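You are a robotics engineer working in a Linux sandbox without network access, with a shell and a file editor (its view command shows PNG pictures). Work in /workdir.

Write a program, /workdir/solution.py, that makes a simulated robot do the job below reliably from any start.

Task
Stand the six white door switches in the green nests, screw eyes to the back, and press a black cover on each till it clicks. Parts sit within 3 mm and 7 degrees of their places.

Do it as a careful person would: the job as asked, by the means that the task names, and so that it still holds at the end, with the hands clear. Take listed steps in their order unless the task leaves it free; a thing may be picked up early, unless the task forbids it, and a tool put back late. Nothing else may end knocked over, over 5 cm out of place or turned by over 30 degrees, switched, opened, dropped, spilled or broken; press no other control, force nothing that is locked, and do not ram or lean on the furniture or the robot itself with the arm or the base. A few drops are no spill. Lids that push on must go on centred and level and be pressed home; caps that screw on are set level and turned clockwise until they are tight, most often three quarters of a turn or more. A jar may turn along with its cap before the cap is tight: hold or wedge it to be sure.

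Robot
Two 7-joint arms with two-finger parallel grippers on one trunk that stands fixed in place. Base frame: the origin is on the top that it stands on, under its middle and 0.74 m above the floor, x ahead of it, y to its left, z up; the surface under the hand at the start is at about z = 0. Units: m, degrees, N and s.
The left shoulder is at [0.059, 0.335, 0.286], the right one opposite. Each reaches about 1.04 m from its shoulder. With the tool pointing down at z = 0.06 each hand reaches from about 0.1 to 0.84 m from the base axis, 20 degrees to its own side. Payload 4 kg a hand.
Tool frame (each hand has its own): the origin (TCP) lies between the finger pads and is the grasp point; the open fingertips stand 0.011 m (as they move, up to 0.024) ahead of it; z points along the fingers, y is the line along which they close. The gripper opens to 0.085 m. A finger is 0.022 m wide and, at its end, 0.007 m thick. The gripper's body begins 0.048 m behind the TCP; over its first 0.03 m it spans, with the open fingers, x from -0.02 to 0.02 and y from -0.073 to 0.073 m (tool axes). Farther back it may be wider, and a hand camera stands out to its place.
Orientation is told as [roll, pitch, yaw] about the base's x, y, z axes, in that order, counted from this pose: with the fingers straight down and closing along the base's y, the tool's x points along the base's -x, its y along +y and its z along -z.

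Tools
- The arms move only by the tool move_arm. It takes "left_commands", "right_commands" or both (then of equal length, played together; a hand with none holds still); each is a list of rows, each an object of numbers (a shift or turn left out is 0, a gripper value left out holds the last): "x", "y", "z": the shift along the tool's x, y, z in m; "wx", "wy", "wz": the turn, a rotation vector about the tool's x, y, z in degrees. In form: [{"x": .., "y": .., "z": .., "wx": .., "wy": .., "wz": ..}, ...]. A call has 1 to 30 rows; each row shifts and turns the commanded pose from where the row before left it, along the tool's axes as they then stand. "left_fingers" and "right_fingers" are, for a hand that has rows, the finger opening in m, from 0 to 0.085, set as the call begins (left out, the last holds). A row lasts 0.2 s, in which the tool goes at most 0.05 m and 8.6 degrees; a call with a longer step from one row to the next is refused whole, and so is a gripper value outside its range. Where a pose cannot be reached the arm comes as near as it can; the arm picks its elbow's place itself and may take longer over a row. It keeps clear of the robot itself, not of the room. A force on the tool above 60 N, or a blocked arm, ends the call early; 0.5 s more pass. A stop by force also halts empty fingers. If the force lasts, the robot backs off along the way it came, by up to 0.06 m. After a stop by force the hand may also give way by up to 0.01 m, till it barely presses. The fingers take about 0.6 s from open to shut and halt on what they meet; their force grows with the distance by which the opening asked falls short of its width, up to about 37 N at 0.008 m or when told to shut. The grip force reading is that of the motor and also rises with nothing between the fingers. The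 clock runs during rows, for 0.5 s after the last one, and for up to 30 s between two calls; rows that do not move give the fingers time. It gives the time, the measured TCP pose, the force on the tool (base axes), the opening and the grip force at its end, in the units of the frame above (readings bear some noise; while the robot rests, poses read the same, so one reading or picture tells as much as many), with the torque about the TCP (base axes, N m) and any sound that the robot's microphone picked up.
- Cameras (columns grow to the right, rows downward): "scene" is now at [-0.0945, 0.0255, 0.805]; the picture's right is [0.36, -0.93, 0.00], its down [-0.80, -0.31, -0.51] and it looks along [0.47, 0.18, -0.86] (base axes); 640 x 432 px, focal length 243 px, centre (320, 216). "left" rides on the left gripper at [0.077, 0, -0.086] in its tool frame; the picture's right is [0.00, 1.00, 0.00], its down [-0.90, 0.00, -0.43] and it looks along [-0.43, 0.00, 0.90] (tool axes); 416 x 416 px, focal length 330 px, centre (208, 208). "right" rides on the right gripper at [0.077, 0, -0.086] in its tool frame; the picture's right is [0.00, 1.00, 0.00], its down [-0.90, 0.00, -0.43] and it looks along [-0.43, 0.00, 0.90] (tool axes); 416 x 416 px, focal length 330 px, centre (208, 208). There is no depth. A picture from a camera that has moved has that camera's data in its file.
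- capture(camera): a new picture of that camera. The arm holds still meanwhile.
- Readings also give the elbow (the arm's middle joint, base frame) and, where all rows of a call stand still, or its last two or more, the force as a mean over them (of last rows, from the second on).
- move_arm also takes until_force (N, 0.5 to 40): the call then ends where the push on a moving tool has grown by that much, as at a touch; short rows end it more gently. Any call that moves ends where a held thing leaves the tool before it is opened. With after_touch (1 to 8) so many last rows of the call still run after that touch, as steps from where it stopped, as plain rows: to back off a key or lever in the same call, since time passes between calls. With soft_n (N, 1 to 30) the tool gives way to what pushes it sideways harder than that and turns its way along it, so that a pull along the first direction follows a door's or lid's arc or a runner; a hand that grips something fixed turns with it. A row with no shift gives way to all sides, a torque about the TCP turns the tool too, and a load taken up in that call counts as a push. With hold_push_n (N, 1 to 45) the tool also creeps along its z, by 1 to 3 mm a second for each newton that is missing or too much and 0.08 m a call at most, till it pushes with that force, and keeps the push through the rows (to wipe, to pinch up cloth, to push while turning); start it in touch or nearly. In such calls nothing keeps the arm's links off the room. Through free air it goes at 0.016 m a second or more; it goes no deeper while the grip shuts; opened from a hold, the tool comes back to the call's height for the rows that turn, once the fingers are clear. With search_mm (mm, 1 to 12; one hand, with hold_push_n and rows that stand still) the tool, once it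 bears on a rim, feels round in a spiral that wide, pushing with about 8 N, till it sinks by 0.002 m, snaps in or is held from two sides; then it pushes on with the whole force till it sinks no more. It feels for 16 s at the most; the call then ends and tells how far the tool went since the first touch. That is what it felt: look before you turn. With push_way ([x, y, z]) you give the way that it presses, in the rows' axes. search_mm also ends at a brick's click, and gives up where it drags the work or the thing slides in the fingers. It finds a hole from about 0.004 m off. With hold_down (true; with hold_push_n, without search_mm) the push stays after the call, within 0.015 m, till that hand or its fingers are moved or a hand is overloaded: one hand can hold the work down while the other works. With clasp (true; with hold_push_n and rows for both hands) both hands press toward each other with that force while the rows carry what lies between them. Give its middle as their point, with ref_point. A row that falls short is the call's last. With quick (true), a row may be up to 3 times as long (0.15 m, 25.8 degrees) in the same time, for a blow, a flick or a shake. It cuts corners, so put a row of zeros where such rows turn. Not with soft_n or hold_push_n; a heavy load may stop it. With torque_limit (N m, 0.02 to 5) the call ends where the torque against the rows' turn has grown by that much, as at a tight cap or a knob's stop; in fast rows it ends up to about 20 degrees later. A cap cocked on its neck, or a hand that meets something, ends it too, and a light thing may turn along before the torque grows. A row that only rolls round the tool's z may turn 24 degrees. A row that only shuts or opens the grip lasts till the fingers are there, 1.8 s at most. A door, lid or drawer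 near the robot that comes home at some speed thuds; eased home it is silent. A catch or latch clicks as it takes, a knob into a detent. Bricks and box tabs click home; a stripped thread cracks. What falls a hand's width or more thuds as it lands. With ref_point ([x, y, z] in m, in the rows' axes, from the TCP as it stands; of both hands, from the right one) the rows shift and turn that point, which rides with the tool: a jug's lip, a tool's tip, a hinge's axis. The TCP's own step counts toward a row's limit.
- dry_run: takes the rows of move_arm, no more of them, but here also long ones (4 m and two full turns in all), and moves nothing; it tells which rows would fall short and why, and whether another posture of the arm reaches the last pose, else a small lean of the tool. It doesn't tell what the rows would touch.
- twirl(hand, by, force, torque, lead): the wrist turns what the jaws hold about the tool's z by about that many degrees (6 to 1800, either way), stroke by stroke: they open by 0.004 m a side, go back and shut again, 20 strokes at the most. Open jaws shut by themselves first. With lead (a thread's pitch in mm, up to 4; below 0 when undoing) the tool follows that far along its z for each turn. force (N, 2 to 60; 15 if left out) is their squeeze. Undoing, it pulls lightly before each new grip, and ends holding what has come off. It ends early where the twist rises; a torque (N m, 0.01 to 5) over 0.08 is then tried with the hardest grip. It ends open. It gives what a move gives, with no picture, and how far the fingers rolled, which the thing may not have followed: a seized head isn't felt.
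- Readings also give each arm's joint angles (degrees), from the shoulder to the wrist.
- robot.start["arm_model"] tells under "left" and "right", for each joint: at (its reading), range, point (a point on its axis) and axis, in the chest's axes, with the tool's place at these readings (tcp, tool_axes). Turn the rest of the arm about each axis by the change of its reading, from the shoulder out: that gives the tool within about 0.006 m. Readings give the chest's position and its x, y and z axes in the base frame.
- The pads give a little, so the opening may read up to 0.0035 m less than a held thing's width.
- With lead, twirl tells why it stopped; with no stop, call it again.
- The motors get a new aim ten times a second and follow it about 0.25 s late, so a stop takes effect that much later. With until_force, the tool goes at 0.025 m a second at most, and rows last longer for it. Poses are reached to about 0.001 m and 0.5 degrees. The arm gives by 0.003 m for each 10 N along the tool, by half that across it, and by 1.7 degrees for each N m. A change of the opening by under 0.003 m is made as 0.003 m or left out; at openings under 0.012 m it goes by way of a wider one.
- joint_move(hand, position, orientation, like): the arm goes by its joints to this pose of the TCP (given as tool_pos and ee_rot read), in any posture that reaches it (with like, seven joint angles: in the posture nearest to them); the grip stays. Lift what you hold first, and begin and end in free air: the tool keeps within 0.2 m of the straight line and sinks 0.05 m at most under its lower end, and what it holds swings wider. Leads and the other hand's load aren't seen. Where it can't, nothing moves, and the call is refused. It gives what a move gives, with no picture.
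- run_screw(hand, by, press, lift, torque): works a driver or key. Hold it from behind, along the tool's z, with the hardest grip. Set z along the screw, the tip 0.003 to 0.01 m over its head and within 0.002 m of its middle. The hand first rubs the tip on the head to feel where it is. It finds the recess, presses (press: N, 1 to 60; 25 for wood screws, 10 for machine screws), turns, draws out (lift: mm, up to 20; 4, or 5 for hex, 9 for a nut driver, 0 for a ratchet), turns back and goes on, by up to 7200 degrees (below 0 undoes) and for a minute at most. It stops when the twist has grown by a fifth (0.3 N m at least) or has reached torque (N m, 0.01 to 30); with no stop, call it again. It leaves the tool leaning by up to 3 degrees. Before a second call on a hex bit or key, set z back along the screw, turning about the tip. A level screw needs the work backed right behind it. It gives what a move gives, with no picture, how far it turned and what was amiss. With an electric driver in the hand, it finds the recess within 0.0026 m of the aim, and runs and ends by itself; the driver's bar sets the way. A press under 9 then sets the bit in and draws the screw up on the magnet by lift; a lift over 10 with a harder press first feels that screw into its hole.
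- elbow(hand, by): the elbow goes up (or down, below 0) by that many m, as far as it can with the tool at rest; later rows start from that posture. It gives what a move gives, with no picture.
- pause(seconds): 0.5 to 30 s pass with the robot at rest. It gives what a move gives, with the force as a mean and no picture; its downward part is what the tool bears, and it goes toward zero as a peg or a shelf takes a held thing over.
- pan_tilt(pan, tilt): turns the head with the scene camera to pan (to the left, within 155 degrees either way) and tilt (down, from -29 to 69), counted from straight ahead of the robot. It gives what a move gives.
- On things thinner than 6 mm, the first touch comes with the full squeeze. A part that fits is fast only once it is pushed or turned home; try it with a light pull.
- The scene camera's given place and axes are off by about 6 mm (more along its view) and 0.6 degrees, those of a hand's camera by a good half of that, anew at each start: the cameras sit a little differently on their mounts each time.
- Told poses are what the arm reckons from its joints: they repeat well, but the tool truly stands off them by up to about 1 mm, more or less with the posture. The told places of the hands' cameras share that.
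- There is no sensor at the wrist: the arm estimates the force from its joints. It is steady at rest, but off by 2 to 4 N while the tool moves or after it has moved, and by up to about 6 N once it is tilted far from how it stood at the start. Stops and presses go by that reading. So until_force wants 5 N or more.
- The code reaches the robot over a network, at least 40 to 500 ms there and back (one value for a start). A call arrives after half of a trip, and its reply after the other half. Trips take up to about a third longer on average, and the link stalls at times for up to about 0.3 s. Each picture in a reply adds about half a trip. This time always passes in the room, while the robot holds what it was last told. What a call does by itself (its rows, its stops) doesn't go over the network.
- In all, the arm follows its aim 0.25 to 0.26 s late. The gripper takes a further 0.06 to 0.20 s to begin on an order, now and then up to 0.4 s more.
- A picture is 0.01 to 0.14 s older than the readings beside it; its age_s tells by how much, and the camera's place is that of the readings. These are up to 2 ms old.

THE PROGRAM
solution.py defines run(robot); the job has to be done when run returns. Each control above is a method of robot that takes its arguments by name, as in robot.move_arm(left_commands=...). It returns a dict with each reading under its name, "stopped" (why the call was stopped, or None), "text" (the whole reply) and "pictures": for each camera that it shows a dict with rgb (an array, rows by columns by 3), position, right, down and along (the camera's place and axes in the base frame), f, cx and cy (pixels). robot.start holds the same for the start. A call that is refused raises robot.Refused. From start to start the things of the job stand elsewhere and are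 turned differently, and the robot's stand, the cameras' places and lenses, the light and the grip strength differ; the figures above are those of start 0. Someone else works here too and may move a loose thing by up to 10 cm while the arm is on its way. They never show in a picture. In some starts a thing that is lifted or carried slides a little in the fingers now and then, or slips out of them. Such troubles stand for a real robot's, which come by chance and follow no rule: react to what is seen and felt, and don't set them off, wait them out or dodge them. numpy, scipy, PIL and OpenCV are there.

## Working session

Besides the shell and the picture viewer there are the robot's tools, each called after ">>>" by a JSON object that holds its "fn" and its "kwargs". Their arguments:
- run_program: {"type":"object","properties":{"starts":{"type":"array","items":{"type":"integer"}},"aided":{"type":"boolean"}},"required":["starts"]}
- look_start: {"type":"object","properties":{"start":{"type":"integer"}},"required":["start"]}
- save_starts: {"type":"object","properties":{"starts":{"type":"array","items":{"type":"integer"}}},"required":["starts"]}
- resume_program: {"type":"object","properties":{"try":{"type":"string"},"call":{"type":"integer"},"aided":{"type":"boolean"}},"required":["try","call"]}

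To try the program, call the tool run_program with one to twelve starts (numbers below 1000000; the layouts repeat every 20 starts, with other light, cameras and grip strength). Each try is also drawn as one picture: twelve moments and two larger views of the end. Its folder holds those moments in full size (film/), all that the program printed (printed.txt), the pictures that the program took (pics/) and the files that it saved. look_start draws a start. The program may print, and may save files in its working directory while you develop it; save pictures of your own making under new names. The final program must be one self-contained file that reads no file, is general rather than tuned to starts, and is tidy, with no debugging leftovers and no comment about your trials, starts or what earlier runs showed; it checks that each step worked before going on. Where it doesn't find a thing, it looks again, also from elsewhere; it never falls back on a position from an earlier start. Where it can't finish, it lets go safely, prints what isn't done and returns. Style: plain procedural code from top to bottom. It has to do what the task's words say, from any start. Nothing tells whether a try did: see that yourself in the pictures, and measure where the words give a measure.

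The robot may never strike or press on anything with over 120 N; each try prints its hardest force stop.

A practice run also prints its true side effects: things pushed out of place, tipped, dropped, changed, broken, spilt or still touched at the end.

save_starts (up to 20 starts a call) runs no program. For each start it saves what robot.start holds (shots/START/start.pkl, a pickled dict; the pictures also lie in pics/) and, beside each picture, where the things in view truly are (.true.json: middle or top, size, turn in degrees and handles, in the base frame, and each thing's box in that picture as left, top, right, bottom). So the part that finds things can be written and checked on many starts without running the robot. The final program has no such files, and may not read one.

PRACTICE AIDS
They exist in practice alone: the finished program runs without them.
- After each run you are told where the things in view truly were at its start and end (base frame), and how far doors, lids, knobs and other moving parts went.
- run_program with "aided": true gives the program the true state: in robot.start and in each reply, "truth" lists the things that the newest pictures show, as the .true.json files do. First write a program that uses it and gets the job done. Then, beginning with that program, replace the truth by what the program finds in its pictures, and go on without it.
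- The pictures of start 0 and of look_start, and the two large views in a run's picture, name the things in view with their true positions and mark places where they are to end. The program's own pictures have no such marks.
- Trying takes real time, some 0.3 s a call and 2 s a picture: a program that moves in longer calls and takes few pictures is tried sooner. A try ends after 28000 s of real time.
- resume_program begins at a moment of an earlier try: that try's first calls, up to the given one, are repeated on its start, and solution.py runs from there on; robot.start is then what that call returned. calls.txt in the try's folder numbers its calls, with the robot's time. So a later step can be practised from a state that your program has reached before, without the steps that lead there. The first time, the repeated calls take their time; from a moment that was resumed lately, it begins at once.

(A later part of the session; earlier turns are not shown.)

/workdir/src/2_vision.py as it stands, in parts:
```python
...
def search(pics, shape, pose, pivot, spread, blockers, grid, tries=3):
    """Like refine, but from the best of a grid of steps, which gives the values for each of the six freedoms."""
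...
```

```bash
cd /workdir; grep -v " see \| unknown " runs/008_start8/log.txt | awk '$1>=228 && $1<=330' | cut -c1-250 | head -60
```

```text
228  468/ 39 PLAN cover right nest 0 part <206.1 215.9 0.1|0.2 -0.2 8.6> tool <203.1 215.4 25.9|179.8 0.2 -171.4> to <360.7 283.5 60.1|179.9 0.1 179.9>
234  480/ 40   grip 22.6 27.4 err (0.2 -0 -0.1)
240  489/ 41   in hand [0.68 (-0.1 -0 -0.2 0.2 -0 -0)] [0.73 (0.6 0.1 -1.3 0.1 0.3 -0.1)] 
240  490/ 41   refit fixture 0.83 <317.1 229.6 1.0|0.1 -0.1 -0.1>
244  496/ 41     move right 5 {} <360.6 283.4 55.7|179.7 0.1 179.9> err (0.6 0.8 5) 0.4 F [0.0 -0.1 7.4] w 22.6 None 
244  496/ 41   press -4 (0.6 0.8 1) [0.0 -0.1 7.4] 
245  498/ 41     move right 2 {} <360.6 283.4 52.7|179.7 0.1 179.9> err (0.6 1 7.9) 0.4 F [-0.7 -1.8 11.3] w 22.6 None 
245  498/ 41   press -7 (0.6 1 0.9) [-0.7 -1.8 11.3] 
246  500/ 41     move right 3 {} <360.6 283.4 49.7|179.7 0.1 179.9> err (0.7 1.1 10.7) 0.4 F [-1.4 -3.5 15.4] w 22.6 None 
246  500/ 41   press -10 (0.7 1.1 0.7) [-1.4 -3.5 15.4] 
247  502/ 41     move right 2 {} <360.6 283.4 46.7|179.7 0.1 179.9> err (0.4 0.7 12.6) 0.4 F [-2.3 -6.3 18.3] w 22.6 None snap
247  502/ 41   press -13 (0.4 0.7 -0.4) [-2.3 -6.3 18.3] snap
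251  507/ 42   refit fixture 0.8 <317.4 229.6 1.3|0.1 -0.2 -0.1>
251  507/ 42   in nest cover 0 0.77 (0.45 0.52 0.44 0.43 -0.22 -0.06)
252  510/ 42     move right 7 {} <360.7 283.5 330.0|179.7 0.1 179.9> err (-0.8 -0.7 -74.7) 0.1 F [-0.4 0.3 0.4] w 36.6 None 
252  510/ 42 park failed right
253  513/ 42     dry run left 23 row 17, 18, 19, 20, 21, 22, 23 (row 17: the arm would meet the other arm; short by 0.004 m and 5.0 degrees; no clear posture reaches the last pose from here; it does with the tool turned by [-28.0, 0.
254  516/ 42     dry run left 23 row 21, 22, 23 (row 21: the arm would meet the other arm; short by 0.029 m and 13.0 degrees; no clear posture reaches the last pose from here; it does with the tool turned by [-28.0, 0.0, 10.0] degree
255  518/ 42     dry run left 19 row 14, 15, 16, 17, 18, 19 (row 14: the arm would meet the other arm; short by 0.052 m and 16.0 degrees; no clear posture reaches the last pose from here; it does with the tool turned by [11.0, 10.0, 
256  521/ 42     dry run left 24 row 18, 19, 20, 21, 22, 23, 24 (row 18: the arm would meet the other arm; short by 0.02 m and 27.0 degrees; no clear posture reaches the last pose from here; it does with the tool turned by [-25.0, 0.
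257  524/ 42     dry run left 22 row 20, 21, 22 (row 20: the arm would meet the other arm; short by 0.012 m and 17.0 degrees; no clear posture reaches the last pose from here; it does with the tool turned by [-14.0, 1.0, 6.0] degrees
258  525/ 42     dry run left 20 row 15, 16, 17, 18, 19, 20 (row 15: the arm would meet the other arm; short by 0.065 m and 22.0 degrees; another posture of the arm reaches the last pose)
259  526/ 43     dry run left 22 row 18, 19, 20, 21, 22 (row 18: the arm would meet the other arm; short by 0.021 m and 3.0 degrees; no clear posture reaches the last pose from here; it does with the tool turned by [14.0, 0.0, -5.0] 
260  528/ 43     dry run left 16 row 11, 12, 13, 14, 15, 16 (row 11: the arm would meet the other arm; short by 0.014 m and 3.0 degrees; another posture of the arm reaches the last pose)
261  529/ 43     dry run left 23 row 17, 18, 19, 20, 21, 22, 23 (row 17: the arm would meet the other arm; short by 0.01 m and 2.0 degrees; no clear posture reaches the last pose from here; it does with the tool turned by [14.0, 0.0,
262  530/ 43     dry run left 22 row 18, 19, 20, 21 (row 18: the arm would meet the other arm; short by 0.033 m and 4.0 degrees; no clear posture reaches the last pose from here; it does with the tool turned by [13.0, 0.0, -8.0] degr
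263  531/ 43     dry run left 21 row 20 (row 20: the arm would meet the other arm; short by 0.034 m and 1.0 degrees; no clear posture reaches the last pose from here; it does with the tool turned by [-14.0, 1.0, 6.0] degrees about th
264  533/ 43     dry run left 19 row 12, 13, 14, 15, 16, 17, 18, 19 (row 12: the arm would meet the other arm; short by 0.04 m and 13.0 degrees; another posture of the arm reaches the last pose)
265  534/ 43     dry run left 15 row 12, 13, 14, 15 (row 12: the arm would meet the other arm; short by 0.04 m and 5.0 degrees; no clear posture reaches the last pose from here; it does with the tool turned by [11.0, 0.0, -11.0] degr
266  536/ 43     dry run left 20 row 13, 14, 15, 16, 17, 18, 19, 20 (row 13: the arm would meet the other arm; short by 0.035 m and 12.0 degrees; another posture of the arm reaches the last pose)
267  537/ 43     dry run left 20 row 13, 14, 15, 16, 17, 18, 19, 20 (row 13: the arm would meet the other arm; short by 0.029 m and 8.0 degrees; another posture of the arm reaches the last pose)
268  544/ 43     dry run left 27 row 15, 16, 17, 18, 19, 20, 21, 22, 23, 24, 25, 26, 27 (row 15: the arm would meet the other arm; short by 0.011 m and 22.0 degrees; no clear posture reaches the last pose from here; it does with the 
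269  546/ 43     dry run left 25 row 21, 22, 23, 24, 25 (row 21: the arm would meet the other arm; short by 0.003 m and 5.0 degrees; no clear posture reaches the last pose from here; it does with the tool turned by [-14.0, 1.0, 6.0] 
270  548/ 43     dry run left 22 row 14, 15, 16, 17, 18, 19, 20, 21, 22 (row 14: the arm would meet the other arm; short by 0.011 m and 2.0 degrees; another posture of the arm reaches the last pose)
271  549/ 43     dry run left 20 row 15, 16, 17, 18, 19 (row 15: the arm would meet the other arm; short by 0.015 m and 1.0 degrees; no clear posture reaches the last pose from here; it does with the tool turned by [13.0, 0.0, -8.0] 
272  550/ 43     dry run left 20 row 18, 19 (row 18: the arm would meet the other arm; short by 0.009 m and 2.0 degrees; no clear posture reaches the last pose from here; it does with the tool turned by [-14.0, 1.0, 6.0] degrees abou
273  551/ 43     dry run left 17 row 10, 11, 12, 13, 14, 15, 16, 17 (row 10: the arm would meet the other arm; short by 0.067 m and 14.0 degrees; another posture of the arm reaches the last pose)
274  552/ 43     dry run left 20 row 16, 17, 18, 19 (row 16: the arm would meet the other arm; short by 0.032 m and 2.0 degrees; no clear posture reaches the last pose from here; it does with the tool turned by [11.0, 0.0, -11.0] deg
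275  554/ 44     dry run left 18 row 10, 11, 12, 13, 14, 15, 16, 17, 18 (row 10: the arm would meet the other arm; short by 0.072 m and 12.0 degrees; another posture of the arm reaches the last pose)
276  556/ 44     dry run left 19 row 10, 11, 12, 13, 14, 15, 16, 17, 18, 19 (row 10: the arm would meet the other arm; short by 0.032 m and 6.0 degrees; another posture of the arm reaches the last pose)
276  556/ 44 NO PLAN [<148.5 492.0 0.1|-0.6 -0.2 37.4> <128.1 405.5 -0.1|-0.4 -0.3 14.2>]
284  567/ 44     dry run left 13 row 6, 7, 8, 9, 10, 11, 12, 13 (row 6: the arm would meet the other arm; short by 0.008 m and 3.0 degrees; no clear posture reaches the last pose from here; it does with the tool turned by [0.0, 15.0,
285  568/ 44     dry run left 20 row 13, 14, 15, 16, 17, 18, 19, 20 (row 13: the arm would meet the other arm; short by 0.003 m and 4.0 degrees; no clear posture reaches the last pose from here; it does with the tool turned by [0.0, 
286  569/ 44     dry run left 19 row 4, 5, 6, 7, 8, 9, 10, 11, 12, 13, 14, 15, 16, 17, 18, 19 (row 4: the arm would meet the other arm; short by 0.02 m and 2.0 degrees; no clear posture reaches the last pose from here; it does with t
287  569/ 44     dry run left 15 row 7, 8, 9, 10, 11, 12, 13, 14, 15 (row 7: the arm would meet the other arm; short by 0.006 m and 3.0 degrees; no clear posture reaches the last pose from here; it does with the tool turned by [0.0, 
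288  569/ 44     dry run left 9 row 5, 6, 7, 8, 9 (row 5: the arm would meet the other arm; short by 0.025 m and 6.0 degrees; another posture of the arm reaches the last pose)
289  570/ 44     dry run left 16 row 11, 12, 13, 14, 15, 16 (row 11: the arm would meet the other arm; short by 0.008 m and 7.0 degrees; another posture of the arm reaches the last pose)
290  570/ 44     dry run left 15 row 4, 5, 6, 7, 8, 9, 10, 11, 12, 13, 14, 15 (row 4: the arm would meet the other arm; short by 0.018 m and 2.0 degrees; another posture of the arm reaches the last pose)
291  571/ 44     dry run left 11 row 6, 7, 8, 9, 10, 11 (row 6: the arm would meet the other arm; short by 0.024 m and 6.0 degrees; another posture of the arm reaches the last pose)
292  571/ 44     dry run left 21 row 8, 9, 10, 11, 12, 13, 14, 15, 16 (row 8: the arm would meet the other arm; short by 0.005 m and 3.0 degrees; no clear posture reaches the last pose from here; it does with the tool turned by [-8.0
293  572/ 44     dry run left 22 row 10, 11, 12, 13, 14, 15, 16, 17, 21 (row 10: the arm would meet the other arm; short by 0.01 m and 7.0 degrees; no clear posture reaches the last pose from here; it does with the tool turned by [-7
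294  573/ 44     dry run left 22 row 4, 5, 6, 7, 8, 9, 10 (row 4: the arm would meet the other arm; short by 0.02 m and 3.0 degrees; no clear posture reaches the last pose from here; it does with the tool turned by [-8.0, 13.0, 0.0] 
295  573/ 44     dry run left 23 row 9, 10, 11, 12, 13, 14, 15, 16, 17 (row 9: the arm would meet the other arm; short by 0.005 m and 3.0 degrees; no clear posture reaches the last pose from here; it does with the tool turned by [-8.
296  574/ 44     dry run left 25 row 10, 11, 12, 13, 14, 15, 16, 17, 18, 19 (row 10: the arm would meet the other arm; short by 0.009 m and 5.0 degrees; no clear posture reaches the last pose from here; it does with the tool turned b
297  575/ 44     dry run left 26 row 10, 11, 12, 13, 14, 15, 16, 17, 18, 19, 20, 21, 25 (row 10: the arm would meet the other arm; short by 0.004 m and 5.0 degrees; no clear posture reaches the last pose from here; it does with the t
298  576/ 44     dry run left 26 row 4, 5, 6, 7, 8, 9, 12 (row 4: the arm would meet the other arm; short by 0.023 m and 4.0 degrees; no clear posture reaches the last pose from here; it does with the tool turned by [0.0, 15.0, 0.0] 
299  577/ 44     dry run left 27 row 11, 12, 13, 14, 15, 16, 17, 18, 19, 20 (row 11: the arm would meet the other arm; short by 0.009 m and 5.0 degrees; no clear posture reaches the last pose from here; it does with the tool turned b
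300  577/ 44     dry run left 8 row 4, 5, 6, 7, 8 (row 4: the arm would meet the other arm; short by 0.019 m and 2.0 degrees; another posture of the arm reaches the last pose)
301  577/ 44     dry run left 12 row 7, 8, 9, 10, 11, 12 (row 7: the arm would meet the other arm; short by 0.005 m and 2.0 degrees; another posture of the arm reaches the last pose)
302  578/ 44     dry run left 11 row 4, 5, 6, 7, 8, 9, 10, 11 (row 4: the arm would meet the other arm; short by 0.017 m and 2.0 degrees; another posture of the arm reaches the last pose)
```

View /workdir/runs/008_start8/film.png

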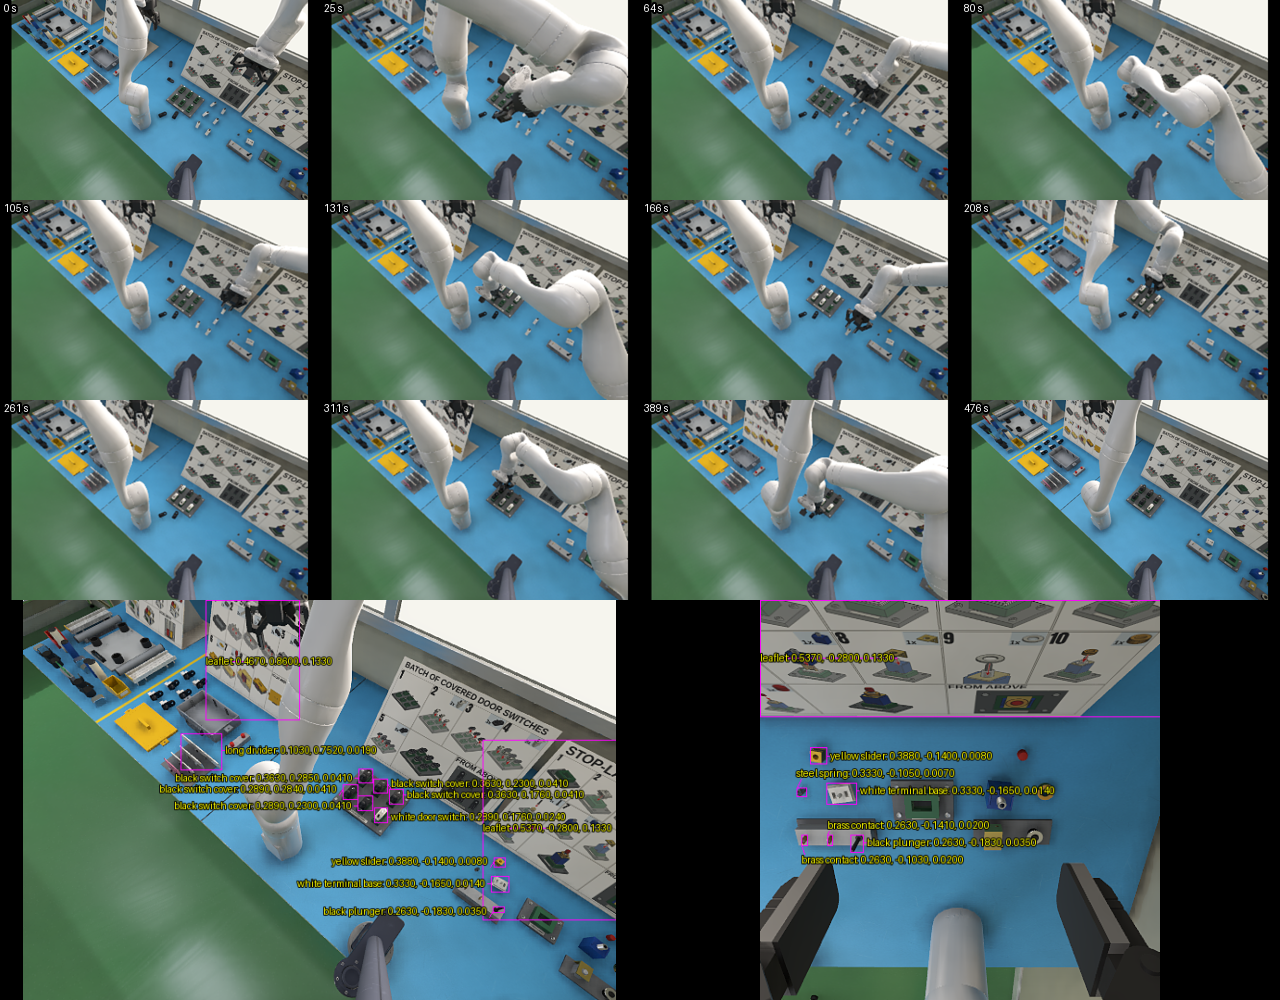

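```bash
cd /workdir; python3 - <<'E'
import re,glob,numpy as np
for d in sorted(glob.glob('runs/008_*')):
    k=None; out=[]
    for l in open(d+'/log.txt'):
        if 'PLAN' in l and 'NO' not in l: k=l.split('PLAN ')[1][0]
        if ' grip ' in l: first=True
        m=re.search(r'in hand \[(\S+) \((.*?)\)\] \[(\S+) \((.*?)\)\]',l)
        if m and first:
            first=False
            f=np.array(m[4].split(),float)
            out.append('%s%.2f/%.2f(%.1f %.1f %.0f)'%(k,float(m[1]),float(m[3]),f[0],f[2],f[4]))
    print(d[-7:],' '.join(out))
E
grep -h "press -" runs/008_*/log.txt | grep snap | awk '{print $5}' | sort | uniq -c; grep -h "press -13" runs/008_*/log.txt | cut -c1-100 | head -8; grep -h "heard\|thud\|click" runs/008_*/log.txt | cut -c1-220| head -20
```

```text
start10 s0.59/0.63(-0.8 1.1 3) s0.67/0.69(0.2 -0.7 0) s0.61/0.64(0.6 -0.1 -2) s0.61/0.60(-0.1 -0.3 0) s0.62/0.66(-2.5 3.1 2) s0.60/0.65(-1.0 1.9 -2) c0.66/0.68(1.1 0.1 -0) c0.63/0.66(0.2 -0.2 1) c0.63/0.65(0.7 -1.1 1) c0.68/0.72(0.3 -1.2 -0) c0.68/0.74(0.4 -1.3 -0) c0.66/0.70(0.6 -1.6 -0)
start11 s0.69/0.69(-0.2 -0.3 -0) s0.65/0.68(-1.9 2.5 3) s0.64/0.65(0.1 -0.4 -0) s0.71/0.72(-0.0 -1.0 0) s0.74/0.75(0.3 -1.1 -0) s0.64/0.64(-0.2 -1.0 -0) c0.64/0.65(0.6 -1.4 -1) c0.62/0.65(0.6 -1.3 2) c0.65/0.65(0.8 -0.1 0) c0.68/0.72(0.9 -1.7 0) c0.67/0.73(1.2 -1.5 -0)
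start12 s0.71/0.71(-0.3 0.1 1) s0.57/0.72(0.5 1.2 4) s0.65/0.67(0.5 -1.1 1) s0.73/0.77(0.5 -0.5 -1) s0.78/0.77(-0.1 -0.7 0) s0.62/0.61(0.3 -0.8 -0) c0.70/0.72(0.8 0.1 -1) c0.61/0.69(0.9 -2.2 1) c0.62/0.71(0.6 -1.6 2) c0.60/0.74(1.4 -2.1 -1) c0.62/0.72(0.5 -2.0 -1) c0.67/0.74(0.3 -1.7 -1)
start13 s0.70/0.71(-0.0 -0.5 0) s0.69/0.71(-0.3 -0.9 1) s0.70/0.71(0.1 -0.8 0) s0.75/0.75(0.5 -1.1 0) s0.71/0.71(-0.0 -0.5 -0) s0.74/0.74(0.4 -1.1 -0) c0.62/0.69(0.1 2.4 -3) c0.66/0.70(0.6 -1.7 -1) c0.68/0.70(1.0 -1.4 1) c0.65/0.70(1.4 -1.2 -0) c0.64/0.70(0.7 -1.3 -1)
start14 s0.67/0.68(0.0 -0.4 1) s0.69/0.69(-0.6 0.0 2) s0.71/0.71(0.1 -0.7 0) s0.72/0.76(1.0 -0.2 -3) s0.75/0.75(0.2 -0.1 -0) s0.78/0.78(0.3 -0.5 0) c0.60/0.66(0.6 -1.7 1) c0.58/0.65(0.7 -2.1 -0) c0.59/0.69(0.6 -2.7 -1) c0.63/0.72(1.1 -2.1 -0)
start15 s0.65/0.70(-2.2 3.8 2) s0.65/0.71(-1.7 2.3 4) s0.66/0.69(-1.7 3.3 5) s0.74/0.75(0.5 -1.0 -0) s0.65/0.70(0.2 -0.3 -2) s0.70/0.70(0.1 -0.6 -0) c0.71/0.73(-0.2 0.0 1) c0.68/0.69(0.6 -0.8 -0) c0.67/0.68(0.4 -0.7 1) c0.66/0.69(0.6 -0.7 -1) c0.66/0.68(0.8 -1.0 -0)
_start2 s0.74/0.74(0.7 -0.5 -0) s0.71/0.71(0.7 -0.2 -0) s0.77/0.78(0.2 -0.6 -0) s0.75/0.75(0.3 -0.9 0) s0.74/0.75(0.3 -0.2 -1) s0.66/0.66(0.2 -0.7 0) c0.63/0.66(0.6 -1.2 0) c0.63/0.64(-0.4 -0.4 -3) c0.61/0.65(0.8 -1.9 1) c0.66/0.71(-0.0 -0.6 -2) c0.69/0.74(0.8 -1.5 -1) c0.67/0.71(0.3 -1.5 -0) c0.69/0.75(1.0 -1.7 0)
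_start4 s0.75/0.76(0.4 -0.9 0) s0.74/0.75(0.6 -0.4 -0) s0.71/0.72(0.8 -0.8 1) s0.73/0.76(1.1 -0.9 -0) s0.75/0.74(0.1 -0.8 0) s0.73/0.75(0.4 -0.8 -1) c0.64/0.65(-0.0 -0.4 0) c0.66/0.66(1.1 -0.3 -0) c0.67/0.72(0.8 -1.8 1) c0.66/0.73(0.7 -1.7 -0) c0.71/0.72(0.2 -0.8 0) c0.76/0.78(0.1 -0.3 2) c0.67/0.72(1.5 -2.2 1)
_start6 s0.75/0.76(-1.3 0.8 -1) s0.75/0.80(-0.7 1.5 -2) s0.72/0.74(-0.3 0.8 -0) s0.76/0.76(-0.2 0.4 -1) s0.77/0.80(-0.4 0.6 -1) s0.75/0.75(-0.3 0.8 0) c0.66/0.67(0.5 -1.1 1) c0.64/0.66(0.3 -0.7 0) c0.65/0.70(0.8 -1.2 -0) c0.63/0.67(0.6 -1.2 -0) c0.56/0.65(1.8 -0.9 -1) c0.71/0.71(0.3 -0.0 -0) c0.66/0.68(0.4 -0.8 -1)
_start7 s0.71/0.72(-0.0 -1.0 1) s0.65/0.63(-0.2 -0.1 -1) s0.73/0.74(-0.0 -0.8 0) s0.72/0.73(-1.2 1.1 1) s0.72/0.74(-1.0 -0.8 -0) s0.63/0.70(-1.8 1.6 -1) c0.61/0.69(1.4 -2.0 2) c0.45/0.68(1.5 2.7 6) c0.66/0.72(0.5 -1.5 0) c0.64/0.72(1.1 -1.7 -0) c0.60/0.71(0.8 -1.9 -1)
_start8 s0.69/0.71(0.3 -1.4 1) s0.67/0.71(-0.7 0.5 2) s0.75/0.76(0.0 -0.5 1) s0.78/0.77(-0.2 -0.7 0) s0.77/0.77(0.0 -0.6 0) s0.76/0.75(-0.1 -0.5 0) c0.64/0.72(0.8 -1.7 0) c0.63/0.71(0.9 -1.6 0) c0.69/0.71(0.0 -0.9 -0) c0.68/0.73(0.6 -1.3 0) c0.64/0.65(0.2 -0.4 -0) c0.69/0.72(0.6 -1.5 0)
_start9 s0.68/0.70(0.1 -1.0 0) s0.72/0.77(0.9 -0.7 3) s0.74/0.75(-0.1 0.0 -1) s0.71/0.72(0.1 1.2 -2) s0.73/0.73(0.0 0.1 -0) s0.64/0.69(-0.1 1.1 -2) c0.61/0.62(0.3 -0.7 -0) c0.66/0.67(0.4 -0.5 0) c0.59/0.65(0.2 -1.4 -1) c0.44/0.57(0.3 -1.7 -1) c0.56/0.62(0.5 -1.9 -0)
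     35 -10
     15 -13
      2 -4
     12 -7
191  447/ 39   press -13 (0.1 0.9 0.1) [-2.5 -7.5 22.1] snap
258  565/ 45   press -13 (0.2 0.6 0.4) [-3.6 -8.0 21.5] snap
236  512/ 39   press -13 (0.1 1.3 -0.6) [-3.4 -7.9 21.8] clicksnap
211  466/ 42   press -13 (0.1 0.9 -0.2) [-2.3 -4.0 21.1] snap
234  509/ 44   press -13 (0.2 0.5 0.4) [-1.7 -5.9 18.5] snap
257  561/ 46   press -13 (0.4 0.8 0.4) [-3.2 -5.3 23.9] snap
302  646/ 50   press -13 (0.3 1.1 -0.3) [-3.3 -4.5 21.9] snap
217  518/ 40   press -13 (0.6 0.8 0) [-2.9 -6.4 21.8] snap
164  389/ 33     move left 5 {'until_force': 8} <311.4 134.0 62.0|-180.0 -0.1 -180.0> err (0.4 -0.5 2.3) 0.2 F [-1.2 1.0 -0.9] w 22.3 stopped in row 5 (left hand): the force on the tool changed by as much as was asked; t
165  392/ 33   press -4 (-0.1 0 2.1) [-4.2 1.2 16.5] click
166  394/ 33   press -7 (-0.5 -0.3 1.2) [-4.6 0.5 21.3] clicksnap
218  503/ 38     move right 5 {'until_force': 8} <309.3 26.2 60.3|-179.9 0.1 -179.5> err (0.3 0.7 1.8) 0.5 F [-0.1 2.0 1.9] w 22.3 None click
219  506/ 38   press -4 (0.7 1 1.2) [-0.1 1.6 9.3] click
220  509/ 38   press -7 (0.8 1.2 1.1) [0.0 0.6 15.4] click
221  511/ 38   press -10 (0.5 1 -0.1) [-1.2 -3.3 20.2] clicksnap
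170  395/ 39     move left 5 {'until_force': 8} <359.5 183.6 61.1|179.9 -0.1 179.8> err (0.3 -0.1 1.8) 0.1 F [-1.1 1.1 7.2] w 22.4 None click
171  397/ 39   press -4 (0.5 -0.6 1.1) [-2.2 0.7 14.9] click
172  400/ 39   press -7 (-0 -0.7 0) [-3.9 -0.6 21.2] clicksnap
240  536/ 44     move right 5 {'until_force': 8} <286.0 183.9 61.6|179.9 -0.6 180.0> err (0.4 0.8 2.2) 0.1 F [-2.2 -3.2 5.9] w 22.4 None click
241  539/ 44   press -4 (-0.2 0.9 2.9) [-3.3 -4.6 14.0] click
242  541/ 44   press -7 (0.1 0.7 0.9) [-3.4 -5.3 14.8] click
243  543/ 44   press -10 (0.1 0.4 0.2) [-4.5 -7.3 18.4] clicksnap
263  584/ 46     move right 5 {'until_force': 8} <286.4 130.1 61.5|180.0 -0.7 179.8> err (-0.5 0.6 2.5) 0.2 F [-1.4 -3.2 5.2] w 22.4 None click
264  586/ 46   press -4 (-0.8 0.6 1.3) [-1.6 -4.5 10.1] click
265  587/ 46   press -7 (-0.6 0.7 1) [-1.3 -5.9 15.6] click
266  589/ 46   press -10 (-0.3 -0 -0.1) [-2.4 -6.9 19.1] clicksnap
172  412/ 41     move left 5 {'until_force': 8} <310.5 134.1 62.5|180.0 -0.3 179.9> err (0.1 -0.8 2) 0.3 F [-0.1 1.3 6.4] w 22.3 None click
173  414/ 41   press -4 (-0.1 -0.4 0.8) [-0.4 1.4 13.7] clicksnap
```

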